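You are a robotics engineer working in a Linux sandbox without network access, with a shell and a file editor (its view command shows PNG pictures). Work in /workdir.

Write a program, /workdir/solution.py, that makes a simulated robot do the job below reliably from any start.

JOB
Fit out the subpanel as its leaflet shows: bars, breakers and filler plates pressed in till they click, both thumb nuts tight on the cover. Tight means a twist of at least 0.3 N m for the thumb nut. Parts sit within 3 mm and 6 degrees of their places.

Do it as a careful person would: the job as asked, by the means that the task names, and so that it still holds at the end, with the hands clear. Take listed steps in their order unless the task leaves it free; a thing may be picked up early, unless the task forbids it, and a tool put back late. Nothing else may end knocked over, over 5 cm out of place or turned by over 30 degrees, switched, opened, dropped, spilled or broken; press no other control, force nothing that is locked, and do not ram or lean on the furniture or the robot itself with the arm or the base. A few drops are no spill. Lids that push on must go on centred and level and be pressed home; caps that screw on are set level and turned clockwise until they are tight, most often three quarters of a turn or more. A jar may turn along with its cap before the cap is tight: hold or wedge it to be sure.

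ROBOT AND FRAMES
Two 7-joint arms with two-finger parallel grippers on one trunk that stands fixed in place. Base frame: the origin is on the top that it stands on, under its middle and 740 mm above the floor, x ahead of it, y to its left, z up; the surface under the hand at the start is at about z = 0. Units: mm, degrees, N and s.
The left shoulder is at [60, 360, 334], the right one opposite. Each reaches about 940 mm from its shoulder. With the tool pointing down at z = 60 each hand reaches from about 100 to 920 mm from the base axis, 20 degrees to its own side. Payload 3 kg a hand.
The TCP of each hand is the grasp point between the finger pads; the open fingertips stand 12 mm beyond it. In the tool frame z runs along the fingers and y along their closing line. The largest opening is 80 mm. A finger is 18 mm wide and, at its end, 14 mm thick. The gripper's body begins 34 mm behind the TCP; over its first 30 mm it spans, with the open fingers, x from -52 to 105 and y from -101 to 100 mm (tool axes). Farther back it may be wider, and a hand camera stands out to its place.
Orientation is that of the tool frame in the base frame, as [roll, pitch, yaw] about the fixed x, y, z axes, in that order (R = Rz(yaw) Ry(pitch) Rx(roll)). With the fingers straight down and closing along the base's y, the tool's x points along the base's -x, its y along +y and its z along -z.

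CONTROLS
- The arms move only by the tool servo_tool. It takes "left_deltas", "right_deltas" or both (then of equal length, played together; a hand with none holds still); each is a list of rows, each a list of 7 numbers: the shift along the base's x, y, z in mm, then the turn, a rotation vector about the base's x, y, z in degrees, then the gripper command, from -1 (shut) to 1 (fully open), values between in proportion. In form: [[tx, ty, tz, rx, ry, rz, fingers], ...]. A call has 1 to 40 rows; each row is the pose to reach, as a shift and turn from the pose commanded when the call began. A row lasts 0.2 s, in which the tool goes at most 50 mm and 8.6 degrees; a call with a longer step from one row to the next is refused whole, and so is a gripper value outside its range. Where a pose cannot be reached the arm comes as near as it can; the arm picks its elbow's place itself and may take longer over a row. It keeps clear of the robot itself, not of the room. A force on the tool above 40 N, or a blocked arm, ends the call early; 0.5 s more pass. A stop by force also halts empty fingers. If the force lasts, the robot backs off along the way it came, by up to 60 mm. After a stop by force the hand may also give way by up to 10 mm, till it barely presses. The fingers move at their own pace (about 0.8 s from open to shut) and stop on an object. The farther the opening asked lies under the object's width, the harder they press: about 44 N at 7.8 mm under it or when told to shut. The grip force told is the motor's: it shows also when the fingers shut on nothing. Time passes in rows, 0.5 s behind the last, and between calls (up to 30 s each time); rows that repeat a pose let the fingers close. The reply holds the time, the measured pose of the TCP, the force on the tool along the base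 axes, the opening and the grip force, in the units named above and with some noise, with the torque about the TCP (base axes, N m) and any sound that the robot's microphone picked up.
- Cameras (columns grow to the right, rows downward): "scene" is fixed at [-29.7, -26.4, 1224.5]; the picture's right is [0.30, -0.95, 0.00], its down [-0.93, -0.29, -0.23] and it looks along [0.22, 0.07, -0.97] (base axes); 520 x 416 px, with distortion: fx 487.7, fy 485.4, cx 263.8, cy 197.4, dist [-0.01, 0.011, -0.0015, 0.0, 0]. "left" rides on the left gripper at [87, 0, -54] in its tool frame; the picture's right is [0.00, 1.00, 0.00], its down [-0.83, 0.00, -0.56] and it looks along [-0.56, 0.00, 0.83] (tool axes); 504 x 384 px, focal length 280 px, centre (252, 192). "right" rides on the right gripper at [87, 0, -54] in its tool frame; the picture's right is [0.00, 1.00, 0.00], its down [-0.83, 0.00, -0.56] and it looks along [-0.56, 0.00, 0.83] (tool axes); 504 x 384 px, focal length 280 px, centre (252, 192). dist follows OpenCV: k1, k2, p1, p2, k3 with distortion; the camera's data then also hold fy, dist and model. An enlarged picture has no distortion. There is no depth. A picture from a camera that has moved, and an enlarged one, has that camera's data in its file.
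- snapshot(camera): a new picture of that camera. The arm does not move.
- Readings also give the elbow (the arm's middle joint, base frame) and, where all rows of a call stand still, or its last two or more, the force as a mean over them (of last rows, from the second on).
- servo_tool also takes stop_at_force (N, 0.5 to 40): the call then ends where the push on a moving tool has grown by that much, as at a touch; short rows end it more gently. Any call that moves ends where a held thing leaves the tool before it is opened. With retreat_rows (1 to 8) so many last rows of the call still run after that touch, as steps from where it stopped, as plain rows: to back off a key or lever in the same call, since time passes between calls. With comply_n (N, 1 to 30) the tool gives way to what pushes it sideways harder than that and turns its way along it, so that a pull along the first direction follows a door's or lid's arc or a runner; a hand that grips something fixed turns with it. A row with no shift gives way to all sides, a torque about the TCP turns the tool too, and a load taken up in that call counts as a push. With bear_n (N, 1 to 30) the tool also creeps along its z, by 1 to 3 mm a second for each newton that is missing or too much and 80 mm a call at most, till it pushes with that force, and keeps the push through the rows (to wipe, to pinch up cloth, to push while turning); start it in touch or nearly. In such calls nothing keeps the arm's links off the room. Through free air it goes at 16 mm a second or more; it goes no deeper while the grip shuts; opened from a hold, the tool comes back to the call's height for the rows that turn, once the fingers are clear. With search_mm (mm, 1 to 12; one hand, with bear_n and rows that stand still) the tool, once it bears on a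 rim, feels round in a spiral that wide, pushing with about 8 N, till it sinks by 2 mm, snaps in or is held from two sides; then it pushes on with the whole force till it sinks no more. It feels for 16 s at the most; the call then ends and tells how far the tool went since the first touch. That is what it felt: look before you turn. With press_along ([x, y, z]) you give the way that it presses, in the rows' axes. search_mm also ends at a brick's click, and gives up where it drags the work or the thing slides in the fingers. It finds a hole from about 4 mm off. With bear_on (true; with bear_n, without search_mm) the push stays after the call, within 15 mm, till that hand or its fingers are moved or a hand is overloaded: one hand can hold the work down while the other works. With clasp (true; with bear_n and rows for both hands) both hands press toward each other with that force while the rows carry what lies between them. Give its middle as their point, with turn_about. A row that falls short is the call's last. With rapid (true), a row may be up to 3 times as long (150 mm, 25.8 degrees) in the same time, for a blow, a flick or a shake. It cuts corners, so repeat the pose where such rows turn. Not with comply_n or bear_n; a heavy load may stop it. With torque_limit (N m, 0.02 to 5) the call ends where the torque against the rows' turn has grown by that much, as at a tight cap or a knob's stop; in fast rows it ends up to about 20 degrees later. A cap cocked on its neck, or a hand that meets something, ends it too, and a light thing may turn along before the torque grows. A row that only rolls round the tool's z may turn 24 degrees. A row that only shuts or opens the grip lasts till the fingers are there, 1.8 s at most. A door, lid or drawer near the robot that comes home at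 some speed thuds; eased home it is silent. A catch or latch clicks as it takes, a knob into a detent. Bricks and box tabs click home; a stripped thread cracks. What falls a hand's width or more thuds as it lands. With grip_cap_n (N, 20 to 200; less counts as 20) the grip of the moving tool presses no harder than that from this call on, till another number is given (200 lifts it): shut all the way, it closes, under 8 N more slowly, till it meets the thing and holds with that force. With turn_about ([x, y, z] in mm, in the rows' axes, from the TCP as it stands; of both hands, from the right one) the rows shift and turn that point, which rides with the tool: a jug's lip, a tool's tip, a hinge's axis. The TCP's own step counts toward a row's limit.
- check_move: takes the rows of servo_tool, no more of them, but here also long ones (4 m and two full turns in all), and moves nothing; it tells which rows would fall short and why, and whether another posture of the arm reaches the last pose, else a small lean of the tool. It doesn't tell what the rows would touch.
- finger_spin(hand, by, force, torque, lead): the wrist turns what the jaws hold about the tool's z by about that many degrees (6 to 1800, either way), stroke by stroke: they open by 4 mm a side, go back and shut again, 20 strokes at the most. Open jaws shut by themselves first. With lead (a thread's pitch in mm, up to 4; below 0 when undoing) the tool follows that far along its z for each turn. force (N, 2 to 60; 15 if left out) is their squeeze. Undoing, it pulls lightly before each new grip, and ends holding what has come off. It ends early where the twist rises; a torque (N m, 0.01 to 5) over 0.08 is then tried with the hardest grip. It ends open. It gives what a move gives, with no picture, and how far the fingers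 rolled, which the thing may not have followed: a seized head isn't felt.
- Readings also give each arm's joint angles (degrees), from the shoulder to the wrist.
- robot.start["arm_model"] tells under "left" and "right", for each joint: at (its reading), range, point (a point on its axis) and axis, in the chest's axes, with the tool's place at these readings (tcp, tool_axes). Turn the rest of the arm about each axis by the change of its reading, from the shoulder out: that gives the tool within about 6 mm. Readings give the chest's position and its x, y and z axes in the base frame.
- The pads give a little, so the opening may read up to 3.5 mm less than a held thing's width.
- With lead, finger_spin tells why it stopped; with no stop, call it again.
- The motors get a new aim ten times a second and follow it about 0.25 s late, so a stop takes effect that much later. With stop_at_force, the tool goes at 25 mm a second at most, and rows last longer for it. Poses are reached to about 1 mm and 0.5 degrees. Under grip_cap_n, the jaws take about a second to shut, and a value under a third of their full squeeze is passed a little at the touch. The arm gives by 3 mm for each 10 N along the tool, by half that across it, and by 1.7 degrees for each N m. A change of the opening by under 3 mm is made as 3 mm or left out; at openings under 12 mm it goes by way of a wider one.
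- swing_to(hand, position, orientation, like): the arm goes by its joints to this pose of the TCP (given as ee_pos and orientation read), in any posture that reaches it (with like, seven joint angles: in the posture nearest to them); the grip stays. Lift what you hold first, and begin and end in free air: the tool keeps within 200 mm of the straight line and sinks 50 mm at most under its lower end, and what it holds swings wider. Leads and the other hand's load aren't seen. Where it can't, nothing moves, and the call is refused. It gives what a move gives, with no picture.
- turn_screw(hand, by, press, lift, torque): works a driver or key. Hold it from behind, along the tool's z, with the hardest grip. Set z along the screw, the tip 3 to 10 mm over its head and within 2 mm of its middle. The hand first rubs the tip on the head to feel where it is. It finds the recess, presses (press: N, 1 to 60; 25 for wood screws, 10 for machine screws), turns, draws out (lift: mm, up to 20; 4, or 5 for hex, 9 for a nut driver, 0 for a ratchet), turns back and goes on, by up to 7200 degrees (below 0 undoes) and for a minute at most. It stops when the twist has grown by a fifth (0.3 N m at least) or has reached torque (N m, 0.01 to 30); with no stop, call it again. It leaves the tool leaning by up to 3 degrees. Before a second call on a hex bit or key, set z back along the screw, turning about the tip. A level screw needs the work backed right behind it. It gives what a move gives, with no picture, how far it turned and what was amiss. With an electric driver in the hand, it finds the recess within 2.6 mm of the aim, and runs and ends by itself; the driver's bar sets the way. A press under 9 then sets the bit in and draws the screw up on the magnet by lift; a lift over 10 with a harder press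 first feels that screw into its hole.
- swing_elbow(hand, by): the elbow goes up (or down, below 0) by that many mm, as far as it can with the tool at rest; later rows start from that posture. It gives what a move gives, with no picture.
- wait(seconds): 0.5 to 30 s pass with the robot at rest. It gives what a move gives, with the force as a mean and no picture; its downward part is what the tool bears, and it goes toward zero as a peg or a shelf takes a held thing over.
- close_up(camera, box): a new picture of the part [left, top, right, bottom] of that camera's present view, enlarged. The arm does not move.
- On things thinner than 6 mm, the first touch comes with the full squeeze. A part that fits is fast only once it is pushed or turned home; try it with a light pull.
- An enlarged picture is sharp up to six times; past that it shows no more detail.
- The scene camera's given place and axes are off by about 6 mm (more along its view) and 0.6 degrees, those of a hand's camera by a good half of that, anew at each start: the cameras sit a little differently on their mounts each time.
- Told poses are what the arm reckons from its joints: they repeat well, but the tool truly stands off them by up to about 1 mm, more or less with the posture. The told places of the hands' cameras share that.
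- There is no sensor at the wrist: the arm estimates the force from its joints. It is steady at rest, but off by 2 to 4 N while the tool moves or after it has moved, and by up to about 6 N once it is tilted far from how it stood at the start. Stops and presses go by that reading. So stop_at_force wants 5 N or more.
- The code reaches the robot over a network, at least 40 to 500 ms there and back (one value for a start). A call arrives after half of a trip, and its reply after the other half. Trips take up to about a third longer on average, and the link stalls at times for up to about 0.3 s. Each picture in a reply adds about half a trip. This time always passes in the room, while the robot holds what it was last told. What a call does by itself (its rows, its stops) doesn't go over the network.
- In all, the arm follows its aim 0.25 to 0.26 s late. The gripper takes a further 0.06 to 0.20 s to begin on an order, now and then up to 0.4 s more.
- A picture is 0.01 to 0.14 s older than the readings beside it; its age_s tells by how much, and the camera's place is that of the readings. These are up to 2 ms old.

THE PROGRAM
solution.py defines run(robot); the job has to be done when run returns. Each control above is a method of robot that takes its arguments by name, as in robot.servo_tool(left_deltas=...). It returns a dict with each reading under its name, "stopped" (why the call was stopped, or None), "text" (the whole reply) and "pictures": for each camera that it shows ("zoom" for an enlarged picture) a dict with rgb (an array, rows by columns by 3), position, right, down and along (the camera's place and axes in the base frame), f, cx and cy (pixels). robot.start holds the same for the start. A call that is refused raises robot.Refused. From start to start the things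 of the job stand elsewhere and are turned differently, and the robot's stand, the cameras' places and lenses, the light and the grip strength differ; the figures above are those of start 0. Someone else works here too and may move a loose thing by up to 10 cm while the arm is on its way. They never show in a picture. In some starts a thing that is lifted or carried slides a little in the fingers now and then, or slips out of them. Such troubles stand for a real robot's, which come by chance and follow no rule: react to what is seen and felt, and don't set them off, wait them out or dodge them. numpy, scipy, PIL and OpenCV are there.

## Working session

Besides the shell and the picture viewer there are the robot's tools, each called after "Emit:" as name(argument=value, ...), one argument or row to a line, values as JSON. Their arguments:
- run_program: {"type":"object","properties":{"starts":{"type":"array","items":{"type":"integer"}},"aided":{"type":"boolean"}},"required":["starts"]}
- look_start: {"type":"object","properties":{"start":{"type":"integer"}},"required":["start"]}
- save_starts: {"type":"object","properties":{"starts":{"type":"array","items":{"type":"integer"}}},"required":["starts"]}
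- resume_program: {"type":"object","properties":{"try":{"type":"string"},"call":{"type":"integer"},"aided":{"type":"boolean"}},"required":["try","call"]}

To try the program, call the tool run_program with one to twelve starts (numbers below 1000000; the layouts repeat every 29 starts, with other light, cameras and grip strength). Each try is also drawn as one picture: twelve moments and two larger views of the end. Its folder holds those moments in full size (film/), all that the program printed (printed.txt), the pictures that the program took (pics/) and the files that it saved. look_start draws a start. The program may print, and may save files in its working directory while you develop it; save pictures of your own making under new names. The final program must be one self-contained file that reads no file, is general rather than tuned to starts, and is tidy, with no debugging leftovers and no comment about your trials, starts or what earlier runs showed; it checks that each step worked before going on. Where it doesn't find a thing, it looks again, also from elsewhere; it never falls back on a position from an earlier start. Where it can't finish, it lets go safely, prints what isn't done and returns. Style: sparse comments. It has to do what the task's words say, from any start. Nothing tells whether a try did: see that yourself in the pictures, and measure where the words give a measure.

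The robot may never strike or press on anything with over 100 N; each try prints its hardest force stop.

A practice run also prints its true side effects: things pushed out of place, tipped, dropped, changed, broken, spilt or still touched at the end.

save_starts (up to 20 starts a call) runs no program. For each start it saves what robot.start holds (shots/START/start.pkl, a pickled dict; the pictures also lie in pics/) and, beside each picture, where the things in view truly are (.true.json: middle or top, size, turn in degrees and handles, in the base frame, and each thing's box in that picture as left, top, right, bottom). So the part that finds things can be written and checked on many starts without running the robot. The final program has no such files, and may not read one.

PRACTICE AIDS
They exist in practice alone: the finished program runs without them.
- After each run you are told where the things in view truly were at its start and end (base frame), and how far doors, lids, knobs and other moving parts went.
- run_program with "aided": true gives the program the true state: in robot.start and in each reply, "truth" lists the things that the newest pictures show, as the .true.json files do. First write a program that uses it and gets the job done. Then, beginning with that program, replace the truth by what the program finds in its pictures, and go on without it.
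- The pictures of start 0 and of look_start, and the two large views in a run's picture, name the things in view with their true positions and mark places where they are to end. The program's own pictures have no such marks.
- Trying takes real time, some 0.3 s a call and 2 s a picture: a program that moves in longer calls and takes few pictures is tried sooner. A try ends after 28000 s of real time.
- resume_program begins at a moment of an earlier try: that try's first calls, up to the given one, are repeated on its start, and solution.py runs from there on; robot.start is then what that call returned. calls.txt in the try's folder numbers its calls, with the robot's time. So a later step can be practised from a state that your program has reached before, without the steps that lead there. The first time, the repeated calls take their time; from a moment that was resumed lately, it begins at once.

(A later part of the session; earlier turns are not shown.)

```bash
cd /workdir && cat src/a_head.py src/b_kin.py src/f_clear.py src/g_arm.py
```

```text
"""Fits out the subpanel with two arms: bars, breakers, cover, thumb nuts and filler plates."""
import collections
import contextlib
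import functools
import itertools
import operator
import re
from dataclasses import dataclass, field

import cv2
import numpy as np
from scipy.sparse.csgraph import dijkstra
from scipy.spatial.transform import Rotation

X, Y, Z = np.eye(3)
HANDS = ("left", "right")
CHANCE = np.random.default_rng(0)


# ---------------------------------------------------------------- poses (4 x 4, mm and degrees)

def shift(x=0.0, y=0.0, z=0.0):
    pose = np.eye(4)
    pose[:3, 3] = x, y, z
    return pose


def turn(axis, degrees=1.0):
    pose = np.eye(4)
    pose[:3, :3] = cv2.Rodrigues(np.radians(degrees) * np.asarray(axis, float))[0]
    return pose


def inverse(pose):
    out = np.eye(4)
    out[:3, :3] = pose[:3, :3].T
    out[:3, 3] = -pose[:3, :3].T @ pose[:3, 3]
    return out


def apply(pose, points):
    return np.asarray(points, float) @ pose[:3, :3].T + pose[:3, 3]


def between(start, end):
    """Shift and rotation vector, in base axes, that lead from one pose to the other."""
    spin = Rotation.from_matrix(end[:3, :3] @ start[:3, :3].T).as_rotvec(degrees=True)
    return np.r_[end[:3, 3] - start[:3, 3], spin]


def stepped(pose, step):
    out = turn(step[3:]) @ pose
    out[:3, 3] = pose[:3, 3] + step[:3]
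    return out


def apart(a, b):
    step = between(a, b)
    return np.linalg.norm(step[:3]), np.linalg.norm(step[3:])


def unit(v):
    v = np.asarray(v, float)
    return v / (np.linalg.norm(v, axis=-1, keepdims=True) + 1e-12)


def above(pose, height):
    return shift(z=height) @ pose


DOWN = turn(Y, 180)


# ---------------------------------------------------------------- kinematics

class Chain:
    """Forward and inverse kinematics of one arm, for many postures at once."""

    RADII = np.array([68, 68, 66, 66, 66, 62, 62, 62, 62, 62, 50, 58, 58])
    LEEWAY = np.array([7, 7, 7, 3, 7, 7, 7])

    def __init__(self, start, hand):
        model = start["arm_model"][hand]
        chest = shift(*start["chest position"])
        chest[:3, :3] = np.transpose(start["chest axes"])
        self.zero = np.array(model["at"])
        self.low, self.high = np.transpose(model["range"])
        self.points = apply(chest, model["point"])
        self.axes = unit(np.array(model["axis"]) @ chest[:3, :3].T)
        self.skews = np.cross(np.eye(3)[None], self.axes[:, None])
        tool = shift(*model["tcp"])
        tool[:3, :3] = np.transpose(model["tool_axes"])
        self.tool = chest @ tool

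    def forward(self, joints):
        """Tool poses, joint points and joint axes."""
        angles = np.radians(np.atleast_2d(joints) - self.zero)
        frame = np.tile(np.eye(4), (len(angles), 1, 1))
        points, axes = [], []
        for angle, point, axis, skew in zip(angles.T, self.points, self.axes, self.skews):
            points.append(frame[:, :3, :3] @ point + frame[:, :3, 3])
            axes.append(frame[:, :3, :3] @ axis)
            link = np.tile(np.eye(4), (len(angles), 1, 1))
            link[:, :3, :3] += np.sin(angle)[:, None, None] * skew + (1 - np.cos(angle))[:, None, None] * (skew @ skew)
            link[:, :3, 3] = point - link[:, :3, :3] @ point
            frame = frame @ link
        return frame @ self.tool, np.stack(points, 1), np.stack(axes, 1)

    def strain(self, joints):
        """How awkward the postures are, and the slope of that by joint."""
        over = np.maximum(0, joints - self.high + 25) + np.minimum(0, joints - self.low - 25)
        weights = np.array([0.3, 0, 1, 0, 0.3, 0, 0.03]) / 90 ** 2
        return ((over / 15) ** 2 + weights * joints ** 2).sum(-1), 2 * over / 15 ** 2 + 2 * weights * joints

    def solve(self, targets, seeds, rounds=60, ease=1.0):
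        """Postures for the targets, found from the seeds, and their strain (infinite where out of reach)."""
        targets = np.asarray(targets)
        joints = np.array(np.broadcast_to(seeds, (len(targets), 7)), float)
        for left in range(rounds, 0, -1):
            tools, points, axes = self.forward(joints)
            spin = Rotation.from_matrix(targets[:, :3, :3] @ tools[:, :3, :3].transpose(0, 2, 1)).as_rotvec()
            error = np.concatenate([(targets[:, :3, 3] - tools[:, :3, 3]) / 400, spin], 1)
            jacobian_t = np.concatenate([np.cross(axes, tools[:, None, :3, 3] - points) / 400, axes], 2)
            jacobian = jacobian_t.transpose(0, 2, 1)
            relax = np.radians(np.clip(-250 * ease * self.strain(joints)[1], -5, 5)) * (left > 6)
            rest = error - (jacobian @ relax[..., None])[..., 0]
            solved = np.linalg.solve(jacobian @ jacobian_t + 1e-3 * np.eye(6), rest[..., None])
            step = np.degrees((jacobian_t @ solved)[..., 0] + relax)
            step /= np.maximum(1, np.abs(step).max(1, keepdims=True) / 20)
            joints = np.clip(joints + step, self.low + self.LEEWAY, self.high - self.LEEWAY)
        reached = np.linalg.norm(error, axis=1) < 0.004
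        return joints, np.where(reached, self.strain(joints)[0], np.inf)

    def seeds(self, targets):
        """Postures to start the search from: three rolls of the wrist, with the elbow up or out to either side."""
        reach = targets[:, :2, 3] - 150 * targets[:, :2, 2] - self.points[0, :2]
        seeds = np.array([[-side, -10, side, 130, 0, 60, (self.low[6] + self.high[6]) / 2 + roll]
                          for side in (0, -70, 70) for roll in (-110, 0, 110)])[:, None].repeat(len(targets), 1)
        seeds[3:, :, 1] = np.where(np.linalg.norm(reach, axis=1) < 350, -45, 30)
        seeds[..., 0] += np.degrees(np.arctan2(reach[:, 1], reach[:, 0])) * np.sign(self.axes[0, 2])
        return np.clip(seeds, self.low + 10, self.high - 10)

    def body(self, joints):
        """Tool poses, and the middles of the balls that stand for the links."""
        tools, points, axes = self.forward(joints)
        shoulder, upper, elbow, wrist = points.transpose(1, 0, 2)[1:5]
        forearm = axes[:, 4] * ((wrist - elbow) * axes[:, 4]).sum(1, keepdims=True)
        return tools, np.stack([shoulder - 60 * axes[:, 1], shoulder + 60 * axes[:, 1],
                                *[shoulder + share * (upper - shoulder) for share in (0.35, 0.6, 0.85)],
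                                elbow - 50 * axes[:, 3], elbow + 50 * axes[:, 3],
                                *[wrist - share * forearm for share in (0.85, 0.6, 0.38)],
                                wrist - 0.2 * forearm + 55 * axes[:, 5], wrist + 70 * axes[:, 5], wrist], 1)


# ---------------------------------------------------------------- clearance

@functools.lru_cache(maxsize=None)
def gripper(opening):
    """The hand and its wrist in the tool frame."""
    return Shape(*finger_blocks(opening),
                 (ANY, span(18), span(100), (-42, -34)), (ANY, span(20.5), span(102), (-64, -42)),
                 (ANY, span(25), span(104), (-110, -64)), (ANY, (-53, -20), span(18), (-84, -45)),
                 (ANY, (74, 107), span(14), (-84, -48)), (ANY, (20, 80), span(6), (-105, -68)),
                 (ANY, span(33), (-90, 0), (-156, -112)), (ANY, span(8), (0, 104), (-130, -110)),
                 (ANY, span(46), span(46), (-290, -108), 2))


def extent(axes, halves, curved):
    parts = np.abs(axes) * halves[:, None]
    return (parts * ~curved[:, None]).sum(2) + np.linalg.norm(parts * curved[:, None], axis=2)


def gaps(poses, shape, things, enough=40.0):
    """How far the shape at each pose keeps from the things at least, by separating axes."""
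    least = np.full(len(poses), float(enough))
    middles, halves, curved = shape.solids
    places = poses[:, :3, :3] @ shape.middle + poses[:, :3, 3]
    for thing in things:
        near = np.flatnonzero(np.linalg.norm(places - thing.middle, axis=1) < shape.radius + thing.shape.radius + least)
        local = inverse(thing.pose) @ poses[near]
        frames = local[:, :3, :3].transpose(0, 2, 1)
        their_middles, their_halves, their_curved = thing.shape.solids
        offsets = (middles @ frames + local[:, None, :3, 3])[:, :, None] - their_middles
        rough = (np.abs(offsets) - (halves @ np.abs(frames))[:, :, None] - their_halves).max(3)
        index, own, their = np.nonzero(rough < least[near, None, None])
        offset, frame = offsets[index, own, their][:, None], frames[index]
        closest = offset - np.clip(offset @ frame.transpose(0, 2, 1), -halves[own, None], halves[own, None]) @ frame
        crossed = np.cross(np.eye(3)[:, None], frame[:, None]).reshape(-1, 9, 3)
        axes = np.concatenate([np.broadcast_to(np.eye(3), frame.shape), frame, crossed, closest * their_curved[their, None]], 1)
        axes = np.where(np.abs(axes).max(2, keepdims=True) > 1e-4, unit(axes), Z)
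        gap = (np.abs((axes * offset).sum(2)) - extent(axes, their_halves[their], their_curved[their])
               - extent(axes @ frame.transpose(0, 2, 1), halves[own], curved[own]))
        np.minimum.at(least, near[index], gap.max(1))
    return least


# ---------------------------------------------------------------- one arm

GUARD, WRIST_GUARDS = 18.0, (132, 132, 240)  # the robot refuses to bring its own links any nearer to each other
SWING_FOLD = 159.0  # it swings to no tighter elbow than this, though it servos there
PARKS = np.array([[-55.0, -15, 0, 125, 0, 70, 0], [0, -35, 0, 90, 0, 100, 0]])


class Setback(Exception):
    """A step did not go as planned."""


class Refusal(Setback):
    """The robot declined a call."""


def unfolded(joints):
    return joints + np.maximum(0, joints[..., 3:4] - SWING_FOLD) * (0, 0, 0, -1, 0, 1, 0)


class Arm:
    """An arm with its hand and camera; `load` is the thing held, with its pose in the tool frame."""

    def __init__(self, robot, hand, readings, things):
        self.robot, self.hand, self.readings, self.things = robot, hand, readings, things
        self.chain, self.eye = Chain(robot.start, hand), Eye()
        self.opening, self.load, self.grasp, self.other = 80.0, None, None, None
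        self.refused, self.failed, self.clicked = [], [], False

    def reading(self, name):
        return np.array(self.readings[f"{self.hand}_{name}"], float)

    @property
    def pose(self):
        pose = shift(*self.reading("ee_pos"))
        pose[:3, :3] = Rotation.from_euler("xyz", self.reading("orientation"), degrees=True).as_matrix()
        return pose

    @property
    def joints(self):
        return self.reading("joint angles")

    @property
    def width(self):
        return float(self.reading("width"))

    @property
    def held(self):
        return self.load.at(self.pose @ self.load.pose)

    def call(self, control, **arguments):
        try:
            reply = getattr(self.robot, control)(**arguments)
        except self.robot.Refused as refusal:
            raise Refusal(f"{control} was refused: {refusal}") from refusal
        self.readings.update(reply)
        self.clicked |= bool(re.search("heard:.*(snap|click)", reply["text"]))
        if "left the tool" in (reply["stopped"] or ""):
            self.readings.update(self.robot.wait(seconds=1.5))
        return reply

    def room(self, joints, others=PARKS, working=False):
        """Clearance of each posture from the things, the arm itself and the other arm in the best of its given postures.

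        A working hand may come near the things, so only the links are then kept from them."""
        tools, balls = self.chain.body(joints)
        carried = [Thing("hand", np.eye(4), gripper(round(self.width)))] + ([self.load] if self.load and not working else [])

        def from_balls(middles, radii):
            local = (middles - tools[:, None, :3, 3]) @ tools[:, :3, :3]
            return [(thing.distance(local) - radii).min(1) for thing in carried]

        def from_things(things):
            return [] if working else [gaps(tools @ thing.pose, thing.shape, things) for thing in carried]

        def from_other(posture):
            (tool,), (theirs,) = self.other.chain.body(posture)
            hand, load = Thing("hand", tool, gripper(round(self.other.width))), self.other.load
            shoulder = theirs[:2].mean(0) + np.outer((-160, 160, 0), unit(theirs[1] - theirs[0]))
            return np.min([(np.linalg.norm(balls[:, :, None] - theirs, axis=3) - Chain.RADII[:, None] - Chain.RADII).min((1, 2)) - GUARD,
                           (np.linalg.norm(balls[:, -1:] - shoulder, axis=2) - WRIST_GUARDS).min(1),
                           (hand.distance(balls) - Chain.RADII).min(1), *from_balls(theirs, Chain.RADII),
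                           *from_things([hand, load.at(tool @ load.pose)] if load else [hand])], 0)

        least = [np.max([from_other(posture) for posture in np.atleast_2d(others)], 0),
                 *from_balls(balls[:, :9], Chain.RADII[:9]), *from_things([*self.things, CLUTTER]),
                 *[10 * (np.abs(np.atleast_2d(joints) - posture)[:, :6].max(1) - 8) for posture in self.refused]]
        for thing in self.things:
            if thing.shape.radius > 100:
                first = 5 if thing.name == "arm base" else 0
                least.append((thing.distance(balls[:, first:]) - Chain.RADII[first:]).min(1) - GUARD * (thing.name == "mast"))
        return np.min(least, 0)

    def postures(self, targets, margin=10.0):
        """The easiest clear posture for each target, and its cost (infinite where there is none)."""
        targets = np.asarray(targets)
        seeds = self.chain.seeds(targets)
        best, cost = seeds[0].copy(), np.full(len(targets), np.inf)
        for group, ease in ((seeds[:3], 1.0), (seeds[3:], 0.2)):
            wanted = np.flatnonzero(np.isinf(cost))
            if len(wanted):
                joints, strain = self.chain.solve(np.tile(targets[wanted], (len(group), 1, 1)), group[:, wanted].reshape(-1, 7), ease=ease)
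                for posture, matters in ((joints, True), (unfolded(joints), joints[:, 3] > SWING_FOLD)):
                    some = np.flatnonzero(np.isfinite(strain) & matters)
                    if len(some):
                        strain[some[self.room(posture[some]) < margin]] = np.inf
                strain = (strain + 0.5 * (joints[:, 3] > SWING_FOLD)).reshape(len(group), -1)
                best[wanted], cost[wanted] = joints[strain.argmin(0) * len(wanted) + np.arange(len(wanted))], strain.min(0)
        return best, cost

    def swing(self, joints, pose=None, splits=3):
        """Goes to a posture; a move that the robot refuses is halved, and at last left to the servo."""
        pose = self.chain.forward(joints)[0][0] if pose is None else pose
        orientation = Rotation.from_matrix(pose[:3, :3]).as_euler("xyz", degrees=True)
        try:
            reply = self.call("swing_to", hand=self.hand, position=pose[:3, 3].tolist(), orientation=orientation.tolist(), like=joints.tolist())
        except Refusal:
            if splits:
                self.swing((self.joints + joints) / 2, None, splits - 1)
                self.swing(joints, pose, splits - 1)
            elif self.move(pose, 15):
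                self.refused.append(joints)
                raise
            return
        if reply["stopped"] or apart(self.pose, pose)[0] > 15:
            raise Setback(f"the {self.hand} arm did not get through: {reply['stopped']}")

    def route(self, goal):
        """Postures that lead to the goal with straight moves of the joints, clear of everything."""
        ends = np.array([self.joints, goal])
        tools = self.chain.forward(ends)[0]
        wanted = np.minimum(25, self.room(ends, self.other.joints) - 3)

        def leg(a, b):
            return np.linspace(a, b, int(np.abs(b - a).max() / 1.5) + 2)

        def clear(joints):
            grown = wanted + np.maximum(0, np.abs(joints[:, None] - ends).max(2) - 10) / 2
            return self.room(joints, self.other.joints) > np.minimum(25, grown.min(1))

        if clear(leg(*ends)).all():
            return self.stages(leg(*ends))
        raised = [self.chain.solve(shift(z=rise) @ tools @ shift(z=-back), ends, 20, 0)[0] for rise, back in ((70, 0), (0, 120), (150, 60))]
        tucked = np.array([[end[0], -25, 0, 115, 0, 85, end[6]] for end in ends])
        stops = np.concatenate([*raised, tucked, [pair.mean(0) for pair in (*raised, tucked)]])
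        stops = np.concatenate([stops, *[stops + CHANCE.normal(0, spread, stops.shape) for spread in (8, 15, 25, 40)]])
        stops = np.clip(stops, self.chain.low + 10, self.chain.high - 15)
        stops = np.concatenate([ends, stops[clear(stops)]])
        costs, sound = np.abs(stops[:, None] - stops).max(2) + 30, set()
        for _ in range(250):
            onward, way = dijkstra(costs, indices=1, return_predecessors=True)[1], [0]
            while onward[way[-1]] >= 0:
                way.append(onward[way[-1]])
            if way == [0]:
                break
            for a, b in zip(way, way[1:]):
                if (a, b) not in sound and not clear(leg(stops[a], stops[b])).all():
                    costs[a, b] = costs[b, a] = np.inf
                    break
                sound.add((a, b))
            else:
                return [stop for a, b in zip(way, way[1:]) for stop in self.stages(leg(stops[a], stops[b]))]
        raise Setback(f"no clear way for the {self.hand} arm")

    def stages(self, leg):
        """Halves a leg till the tool neither strays nor sinks much on any piece."""
        places = self.chain.forward(leg)[0][:, :3, 3]
        stray = np.linalg.norm(places - np.linspace(places[0], places[-1], len(leg)), axis=1).max()
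        if stray < 150 and places[:, 2].min() > places[[0, -1], 2].min() - 30:
            return [leg[-1]]
        return self.stages(leg[:len(leg) // 2 + 1]) + self.stages(leg[len(leg) // 2:])

    def travel(self, pose, joints, alone=True):
        if alone:
            park = max(PARKS, key=lambda park: min(self.room(joints, park)[0], 35) - np.abs(park - self.other.joints).max() / 20)
            try:
                self.other.park(park)
            except Setback:
                self.park()
                self.other.park(park)
        if self.joints[3] > SWING_FOLD + 2:
            self.move(self.chain.forward(unfolded(self.joints))[0][0], 12)
        *stops, last = self.route(unfolded(joints))
        for stop in stops:
            self.swing(stop)
        folded = joints[3] > SWING_FOLD
        self.swing(last, None if folded else pose)
        if folded and self.move(pose, 12):
            raise Setback(f"the {self.hand} arm cannot fold so far")
        self.call("wait", seconds=0.5)

    def park(self, posture=PARKS[0]):
        if np.abs(self.joints - posture).max() > 10:
            self.travel(None, posture, alone=False)

    def move(self, target, pace=30.0, hold=0, **options):
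        """Goes straight to the target at `pace` mm a row; gives why it did not get there, if it did not."""
        step = between(self.pose, target)
        count = min(40 - hold, int(max(np.linalg.norm(step[:3]) / pace, np.linalg.norm(step[3:]) / min(8.0, pace / 2))) + 1)
        rows = [[*(step * min(1.0, k / count)).tolist(), self.opening / 40 - 1] for k in range(1, count + hold + 1)]
        stopped = self.call("servo_tool", **{f"{self.hand}_deltas": rows}, **options)["stopped"]
        return stopped or ("fell short" if max(apart(self.pose, target)) > 3 else None)

    def feel(self, target, pace=5.0, force=10.0, hold=0):
        """Goes slowly to the target, or till the tool touches something."""
        return self.move(target, pace, hold, stop_at_force=force)

    def bear(self, force, **options):
        self.move(self.pose, hold=12, bear_n=force, press_along=[0, 0, -1], **options)

    @contextlib.contextmanager
    def dip(self):
        """However the work inside ends, the hand then rises to where it was."""
        height = self.pose[2, 3]
        try:
            yield
        finally:
            for _ in range(3):
                if self.pose[2, 3] < height - 4:
                    self.move(above(self.pose, height - self.pose[2, 3]), 12, hold=1)

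    def ease(self):
        """Gives way till the tool barely presses."""
        for _ in range(3):
            force = self.reading("wrist_force")
            if np.linalg.norm(force) > 7:
                self.move(shift(*force * (0.2, 0.2, 0.3)) @ self.pose, 5)

    def grip(self, opening):
        self.opening = float(np.clip(opening, 0, 80))
        self.move(self.pose, hold=1)

    def look(self, point=None, size=170.0):
        """A picture of all in sight, or an enlarged one that spans `size` mm round a point."""
        if point is None:
            return View(self.call("snapshot", camera=self.hand)["pictures"][self.hand], self.eye, self.width)
        lens = self.robot.start["pictures"][self.hand]
        full = np.array(lens["rgb"].shape[1::-1], float)
        local = apply(inverse(self.pose @ Eye.MOUNT @ self.eye.error), point)
        half = full / 2 * np.clip(lens["f"] * size / max(local[2], 1) / full[1], 1 / 6, 1)
        middle = np.clip((lens["cx"], lens["cy"]) + lens["f"] * local[:2] / max(local[2], 1), half, full - half)
        reply = self.call("close_up", camera=self.hand, box=np.r_[middle - half, middle + half].tolist())
        return View(reply["pictures"]["zoom"], self.eye, self.width)

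    def face(self, point, distance, yaws=range(0, 360, 45), leans=(6, 20, 34)):
        """Brings the camera to look down at the point, from the handiest of these directions."""
        ways = list(itertools.product(yaws, leans))
        poses = np.array([turn(Z, yaw) @ turn(Y, 34 - lean) @ DOWN for yaw, lean in ways])
        poses[:, :3, 3] = point - (poses @ Eye.MOUNT @ shift(z=distance))[:, :3, 3]
        joints, cost = self.postures(poses, 25)
        cost += np.abs(joints - self.joints).max(1) / 100 + np.array(ways)[:, 1] / 30
        if np.isinf(cost.min()):
            raise Setback(f"the {self.hand} camera cannot get a view")
        self.travel(poses[cost.argmin()], joints[cost.argmin()])
```

```bash
cd /workdir && cat src/i_grasp.py src/j_hands.py
```

```text
# ---------------------------------------------------------------- grasps

HOVER, MOST_LEAN = 100.0, 55.0
COST = operator.attrgetter("cost")


@dataclass(eq=False)
class Grasp:
    """The tool's pose in a part's frame."""
    pose: np.ndarray
    width: float
    cost: float = 0.0
    sure: bool = True

    def opening(self, spare):
        return min(80, round(self.width + spare))


@dataclass
class Hold:
    """A grasp that an arm can take on a part at a pose."""
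    cost: float
    arm: Arm
    grasp: Grasp
    pose: np.ndarray


def pinches(part):
    """Closing line, width, middle, how far the fingertips may pass the middle, and cost."""
    if part.kind == "breaker":
        half = part.shape.halves[0, 0]
        across = [(X, 2 * half, middle, 20, 0.3) for middle in ((0, 0, 42), (0, -14, 26), (0, 14, 26))]
        return across + [pinch for deep, cost in ((half - 2.5, 0), (8 - half, 2)) for pinch in (
            (Y, 46, (0, 0, 54), (deep, 9, 9), cost), (Z, 58, (0, 17, 29), (deep, 10, 10), cost + 0.5),
            *[(Z, 44, (0, y, 22), (deep, 9, 9), cost + 1) for y in (-34, 34)])]
    if part.kind == "bar":
        return ([(Y, 16, (x, 0, 8), (20, 20, 6), abs(x) / 40) for x in (0, -12, 12, -24, 24, -40, 40)]
                + [(Z, 24, (x, 0, 12), (20, 5.4, 20), abs(x) / 80) for x in (0, -20, 20, -38, 38)])
    if part.kind == "plate":
        return [(Y, 28, (0, 0, 20), 9, 0), (X, 10, (0, 0, 20), 9, 1), (Y, 56, (0, 0, 9), 7, 1)]
    if part.kind == "nut":
        return [(turn(Z, yaw)[:3, 0], 26.6, (0, 0, 12), (11, 11, deep), cost) for yaw in range(0, 180, 30) for deep, cost in ((8, 0), (3.5, 1))]
    return [(Y, 14, (0, -21, 14), (20, 20, 9), 0)]


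@functools.lru_cache(maxsize=None)
def grasps(name):
    part, found = Thing(name, np.eye(4)), []
    for closing, width, middle, limits, cost in pinches(part):
        for angle, side in itertools.product(range(0, 360, 15), (1, -1)):
            back = np.round(turn(closing, angle)[:3, :3] @ (X if closing[2] else Z), 9)
            pose = np.eye(4)
            pose[:3, :3] = np.transpose([np.cross(back, side * closing), side * closing, -back])
            pose[:3, 3] = middle + np.sign(back) * np.maximum(0, np.abs(pose[:3, :3]) @ (9, 0, 12) - limits)
            if gaps(pose[None], gripper(round(width) + 4), [part])[0] > 0.5:
                found.append(Grasp(pose, width, cost))
    return found


def can_seat(part, grasp):
    """Whether the tool stands straight, central and deep enough on the part to put it in."""
    widths, lean, aside, height = {"bar": ((16,), 20, 30, 18), "breaker": ((46,), 8, 6, 67), "plate": ((10, 28), 8, 6, 27),
                                   "nut": ((26.6,), 4, 3, 25), "cover": ((14,), 36, 25, 32)}[part.kind]
    x, _, z = grasp.pose[:3, 3]
    return grasp.sure and grasp.width in widths and leans(grasp.pose[None])[0] < lean and abs(x) < aside and z < height


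@functools.lru_cache(maxsize=None)
def stands_it_up(name, grasp):
    """Whether a part held so can be set upright on the bench."""
    tools = np.array(twins(Thing(name, np.eye(4)))) @ grasp.pose
    return ((leans(tools) < MOST_LEAN) & (gaps(tools, gripper(grasp.opening(14)), [BENCH]) > 0.8)).any()


def leans(tools):
    return np.degrees(np.arccos(np.clip(-tools[:, 2, 2], -1, 1)))


def squared(part):
    """The pose that a leaning bar takes as the jaws shut on it."""
    if part.kind != "bar" or abs(part.pose[2, 2]) > 0.5:
        return part.pose
    up = part.pose[:3, 2]
    return nudged(part.pose, np.r_[0, 0, 0, unit(np.cross(Z, up)) * np.degrees(np.arcsin(up[2]))], shift(*part.middle))


def standoff(tools):
    """Where a leaning tool comes down, before it goes in sideways."""
    poses = np.array(tools)
    poses[..., :2, 3] -= 7 * poses[..., :2, 2]
    return poses


def approaches(arm, tools):
    """Postures above the tool poses from which the arm can come straight down, and their cost."""
    joints, cost = arm.postures(above(standoff(tools), HOVER), 3)
    lower, strain = arm.chain.solve(tools, joints, 12, 0)
    return joints, np.where(arm.room(lower, working=True) > 8, np.sqrt(np.maximum(cost, strain)), np.inf)


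def blind(tools, around):
    """Whether the camera, from above each tool pose, fails to show where the fingers are to go."""
    cameras = above(standoff(tools), HOVER) @ Eye.MOUNT
    sight = tools[:, :3, 3] - cameras[:, :3, 3]
    line = cameras[:, None, :3, 3] + np.linspace(0.4, 0.85, 10)[:, None] * sight[:, None]
    return (np.min([thing.distance(line) for thing in around], (0, 2)) < 8) | ((unit(sight) * cameras[:, :3, 2]).sum(1) < 0.93)


def holds(arms, choices, around, spare, margin):
    """The pairs of part pose and grasp that each arm can get to, with the jaws `spare` mm wider than the part."""
    if not choices:
        return []
    tools = np.array([pose @ grasp.pose for pose, grasp in choices])
    lean = leans(tools)
    openings, gap = np.array([grasp.opening(spare) for _, grasp in choices]), np.full(len(tools), -np.inf)
    for opening in np.unique(openings[lean < MOST_LEAN]):
        some = np.flatnonzero((openings == opening) & (lean < MOST_LEAN))
        some = some[gaps(tools[some], gripper(opening), [BENCH]) > min(margin, 0.8)]
        path = np.concatenate([tools[some], *[above(standoff(tools[some]), rise) for rise in (0, 25, 55)]])
        gap[some] = gaps(path, gripper(opening), [thing for thing in around if thing is not BENCH], 12).reshape(4, -1).min(0)
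    clear, found = np.flatnonzero(gap > margin), []
    for arm in arms if len(clear) else ():
        far = np.linalg.norm(tools[clear, :2, 3] - arm.chain.points[0, :2], axis=1)
        cost = 0.7 * approaches(arm, tools[clear])[1] + (lean[clear] / 45) ** 2 + ((12 - gap[clear]) / 7) ** 2 + (far / 800) ** 4
        cost += 1.5 * blind(tools[clear], around)
        for tool in arm.failed:
            cost += 3 * np.exp(-np.sum(((tools[clear] - tool) / (0.6, 0.6, 0.6, 25)) ** 2, (1, 2)))
        found += [Hold(value + choices[k][1].cost, arm, choices[k][1], choices[k][0]) for k, value in zip(clear, cost) if value < np.inf]
    return sorted(found, key=COST)


def presses(part):
    """Ways to set the fingertips on top of a part, as grasps."""
    pose = squared(part)
    points = apply(pose, part.shape.edges[0])
    top = apply(inverse(pose), points[points[:, 2] > points[:, 2].max() - 1.5])
    size, middle = np.ptp(top, axis=0), apply(pose, (top.min(0) + top.max(0)) / 2)
    along = pose[:3, size.argmax()]
    found = []
    for yaw, lean in itertools.product(range(0, 360, 30), (0, -20, 20, -40, 40)):
        tool = shift(*middle) @ turn(Z, np.degrees(np.arctan2(along[1], along[0])) + 90 + yaw) @ turn(Y, lean) @ DOWN
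        spread = 0 if yaw % 180 else np.clip(size.max() - 45, 0, 50)
        found.append(Grasp(inverse(pose) @ tool @ shift(-9 * np.sign(-tool[2, 0].round(3)), 0, -12), spread, 2 * (not spread) + abs(lean) / 20))
    return found


def best_drag(arms, part, around):
    """A press on a part that cannot be grasped where it lies, and a pose to slide it to where it can."""
    pose, pivot, solid = squared(part), shift(*part.middle), [thing for thing in around if thing is not BENCH]
    starts = holds(arms, [(pose, press) for press in presses(part)], around, 0, 2.5)[:16]
    steps = np.array([[*far * turn(Z, way)[:3, 0], 0, 0, yaw] for way in range(0, 360, 30)
                      for far in (15, 35, 60, 100, 150, 210) for yaw in range(-90, 91, 30)])
    paths = np.array([[nudged(pose, share * step, pivot) for share in np.linspace(0.1, 1, 10)] for step in steps])
    least = min(4, gaps(pose[None], part.shape, solid)[0] - 1)
    clear = np.flatnonzero(gaps(paths.reshape(-1, 4, 4), part.shape, solid, 5).reshape(len(paths), -1).min(1) > least)
    upright = [grasp for grasp in grasps(part.name) if leans((pose @ grasp.pose)[None])[0] < 7]
    tools = np.array([path[-1] @ grasp.pose for path in paths[clear] for grasp in upright]).reshape(-1, 4, 4)
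    room = gaps(tools, gripper(60), solid, 15).reshape(len(clear), len(upright))
    effort = np.linalg.norm(steps[clear] / (12, 12, 1, 1, 1, 10), axis=1) - room.max(1, initial=-99)
    for k in np.argsort(effort)[:250] if starts else ():
        path = paths[clear[k]]
        if not holds(arms, [(path[-1], grasp) for grasp, gap in zip(upright, room[k]) if gap > 4], around, 16, 4):
            continue
        for start in starts:
            tools = path @ start.grasp.pose
            steers = start.grasp.width > 20 or not steps[clear[k], 5]
            if steers and gaps(tools, gripper(start.grasp.opening(0)), solid, 5).min() > 2.5:
                joints, strain = start.arm.chain.solve(tools, approaches(start.arm, (pose @ start.grasp.pose)[None])[0], 30, 0)
                if np.isfinite(strain).all() and start.arm.room(joints, working=True).min() > 8:
                    return start, path[-1]


@functools.lru_cache(maxsize=None)
def elbow_room(giving, taking):
    """How far two hands on the same part keep apart while one comes and the other goes."""
    poses = [inverse(giving.pose @ shift(z=-back)) @ taking.pose @ shift(z=-out) for back, out in ((0, 0), (0, 30), (0, 60), (30, 0), (60, 0))]
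    return gaps(np.array(poses), gripper(taking.opening(20)), [Thing("hand", np.eye(4), gripper(giving.opening(14)))]).min()


def meetings(giver, taking, spot):
    """Poses and postures, the handiest first, in which the giver offers its load to the other hand, held back from it."""
    offer = giver.load.pose @ taking.pose @ shift(z=-70)
    mean = Z + offer[:3, 2]
    level = np.eye(4)
    level[:3, :3] = Rotation.align_vectors([-Z, X], [unit(mean) if np.linalg.norm(mean) > 0.2 else -X, unit(Z - offer[:3, 2])])[0].as_matrix()
    tools = np.array([shift(spot[0], spot[1], height) @ turn(Z, yaw) @ turn(Y, pitch) @ level
                      for height in (150, 230) for yaw in range(0, 360, 30) for pitch in (0, -20, 20)])
    (own, cost), (their, their_cost) = giver.postures(tools, 20), giver.other.postures(tools @ offer, 20)
    closer, strain = giver.other.chain.solve(tools @ offer @ shift(z=70), their, 12, 0)
    cost = cost + np.maximum(their_cost, strain) + giver.chain.solve(tools @ shift(z=-70), own, 12, 0)[1] + tools[:, 2, 3] / 150
    cost[gaps(tools @ offer @ shift(z=70), gripper(60), giver.things) < 15] = np.inf
    for k in np.argsort(cost)[:np.isfinite(cost).sum()]:
        if giver.other.room(np.array([their[k], closer[k]]), own[k], working=True).min() > 25:
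            yield (tools[k], own[k]), (tools[k] @ offer, their[k])


# ---------------------------------------------------------------- handling parts

class Handler(Room):
    """Picks parts up, passes them from hand to hand, slides them and sets them down."""

    def hover(self, arm, tool):
        joints, cost = approaches(arm, tool[None])
        if np.isinf(cost[0]):
            raise Setback(f"the {arm.hand} arm cannot reach there")
        pose = above(standoff(tool), HOVER)
        if max(apart(arm.pose, pose)) > 12 or arm.move(pose, 10, hold=1):
            arm.travel(pose, joints[0])

    @contextlib.contextmanager
    def working(self, arm, tool):
        """Brings the hand above a tool pose, and back up afterwards; a pose that fails is liked less from then on."""
        try:
            self.hover(arm, tool)
            with arm.dip():
                yield
        except Setback:
            arm.failed.append(tool)
            raise

    def confirm(self, arm, part):
        """Looks at a loose part again and notes its pose; forgets the part if it is gone."""
        view, before = arm.look(part.middle, 2 * part.shape.radius + 50), part.pose
        if part.kind == "cover":
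            pose, share = fit(part, [view], self.others(part), reaches=(6, 4, 2.5, 1.5, 1))
            found = share > 0.4 and part.at(pose)
        else:
            found = locate(view, [part.name], part.middle, self.others(part), 30, part)
            if not found and agreement(view, part, self.others(part))[2] < 0.75:
                return
        if not found:
            self.forget(part)
            raise Setback(f"the {part.name} is not where it was")
        part.pose, part.trust = nearest_twin(found, before), found.trust
        if max(apart(before, part.pose)) > 8:
            raise Setback(f"the {part.name} lies differently")

    def check_load(self, arm):
        if arm.load and arm.width < 4:
            part, arm.load = arm.held, None
            self.doubts.append(part)
            raise Setback(f"the {part.name} slipped out of the fingers")

    def gauge(self, arm):
        """Measures how the load sits in the fingers; tells whether it could."""
        self.check_load(arm)
        view = arm.look(arm.held.middle, 1.6 * arm.load.shape.radius + 30)
        tool = view.fingers.pose

        def trial(sink, pitch, x, slack=(20, 0.5, 20, 0.3, 20, 0.1)):
            part = arm.load.at(above(tool, -sink) @ shift(x) @ turn(Y, pitch) @ arm.load.pose)
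            part.pose, part.trust = fit(part, [view], self.things, slack, (4, 3, 2, 1.2, 0.8), tool)
            return part

        def merit(part):
            step = between(inverse(arm.load.pose), inverse(part.pose) @ tool)
            return part.trust + agreement(view, part, self.things)[0] / 2 - np.sqrt(np.linalg.norm(step / (1, 1, 1, 2, 2, 2))) / 25

        best = trial(0, 0, 0, (1, 0.5, 0.3, 0.3, 0.1, 0.1))
        if best.trust < 0.75:
            slides = (*itertools.product((0, 7), (0, -10, 10, -20, 20), (0,)), (0, 0, -5), (0, 0, 5), (-7, 0, 0))
            best = max([best] + [trial(*slide) for slide in slides], key=merit)
        if best.trust > 0.55:
            arm.load.pose = inverse(tool) @ best.pose
        arm.grasp = Grasp(inverse(arm.load.pose), arm.grasp.width, sure=best.trust > 0.55)
        return arm.grasp.sure

    def seize(self, arm, part, grasp):
        """Shuts the jaws and makes the part the arm's load, if it is then felt between them."""
        opening = arm.opening
        arm.grip(0)
        if grasp.width - 6 < arm.width < grasp.width + 4:
            arm.load, arm.grasp = part.at(inverse(grasp.pose)), grasp
        else:
            arm.grip(opening)
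        return bool(arm.load)

    def release(self, arm, spare=14):
        part, arm.load = arm.held, None
        arm.grip(arm.width + spare)
        return part

    def pick(self, hold, part):
        arm, grasp = hold.arm, hold.grasp
        with self.working(arm, hold.pose @ grasp.pose):
            arm.grip(80)
            self.confirm(arm, part)
            tool = squared(part) @ grasp.pose
            arm.grip(grasp.opening(16))
            stopped = arm.feel(above(standoff(tool), 60)) or arm.feel(standoff(tool), 4, hold=1)
            if not stopped and max(apart(arm.pose, tool)) > 0.5:
                arm.feel(tool, 2)
            self.things.remove(part)
            if stopped or not self.seize(arm, part, grasp):
                self.doubts.append(part)
                raise Setback(f"the {part.name} was missed")
        self.gauge(arm)

    def drag(self, part, press, pose):
        arm = press.arm
        with self.working(arm, press.pose @ press.grasp.pose):
            arm.grip(80)
            self.confirm(arm, part)
            tool = squared(part) @ press.grasp.pose
            arm.grip(press.grasp.width)
            if arm.feel(above(tool, 8)) or not arm.feel(above(tool, -6), 1.5, 7):
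                self.doubts.append(part)
                raise Setback(f"the {part.name} was missed")
            arm.move(above(pose @ press.grasp.pose, arm.pose[2, 3] - tool[2, 3]), 6, bear_n=10, press_along=[0, 0, -1])
            part.pose = above(arm.pose, tool[2, 3] - arm.pose[2, 3]) @ inverse(tool) @ part.pose
        arm.grip(80)
        self.confirm(arm, part)

    def free_spots(self, part):
        """Places on the bench in front of both arms, those with the most room for the part first."""
        grid = np.array(list(itertools.product(range(240, 581, 20), range(-340, 401, 20), [12.0])))
        grid = grid[np.min([np.linalg.norm(grid[:, :2] - arm.chain.points[0, :2], axis=1) for arm in self.arms], 0) > 300]
        room = np.min([thing.distance(grid) for thing in self.others(BENCH)], 0)
        merit = np.minimum(room, max(110, part.shape.radius)) - np.linalg.norm(grid[:, :2] - (420, -120), axis=1) / 12
        found = []
        for spot in grid[np.argsort(-merit)][:400]:
            if all(np.linalg.norm(spot - other) > 70 for other in found):
                found.append(spot)
        return found

    def hand_over(self, giver, grasp):
        taker = giver.other
        for offer, wait in itertools.islice(meetings(giver, grasp, (380, self.panel.middle[1] - 300)), 4):
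            with contextlib.suppress(Setback):
                giver.travel(*offer)
                taker.travel(*wait, alone=False)
                break
            self.check_load(giver)
        else:
            raise Setback("the hands cannot meet")
        self.gauge(giver)
        taker.grip(80)
        part = giver.held
        view = taker.look(part.middle, 2 * part.shape.radius + 20)
        around = [Thing("hand", giver.pose, gripper(round(giver.width))), *self.things]
        pose, share = fit(part, [view], around, (3, 3, 0.1, 0.05, 0.05, 0.3), (5, 4, 2.5, 1.5, 1), part.pose @ grasp.pose)
        tool = (pose if share > 0.4 else part.pose) @ grasp.pose
        if elbow_room(giver.grasp, grasp) < 2:
            raise Setback(f"the {part.name} has slid in the fingers")
        taker.grip(grasp.opening(20))
        stopped = taker.feel(tool @ shift(z=-40)) or taker.feel(tool, 3)
        if stopped or not self.seize(taker, part, grasp):
            taker.move(tool @ shift(z=-70), 10)
            raise Setback(f"the {part.name} was not passed over")
        self.release(giver)
        giver.move(giver.pose @ shift(z=-70), 12)
        self.gauge(taker)

    def set_down(self, arm, pose):
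        with self.working(arm, pose @ inverse(arm.load.pose)):
            self.gauge(arm)
            arm.feel(above(pose @ inverse(arm.load.pose), 16), hold=1)
            sure = self.gauge(arm)
            arm.feel(above(pose @ inverse(arm.load.pose), -1.5), 1.5, 7)
            if sure and arm.held.pose[2, 3] > pose[2, 3] + 11:
                raise Setback("something lies where the part was to go")
            arm.ease()
            part = self.release(arm).at(pose)
            self.things.append(part)
            arm.move(standoff(arm.pose), 5)
        arm.grip(80)
        self.confirm(arm, part)
```

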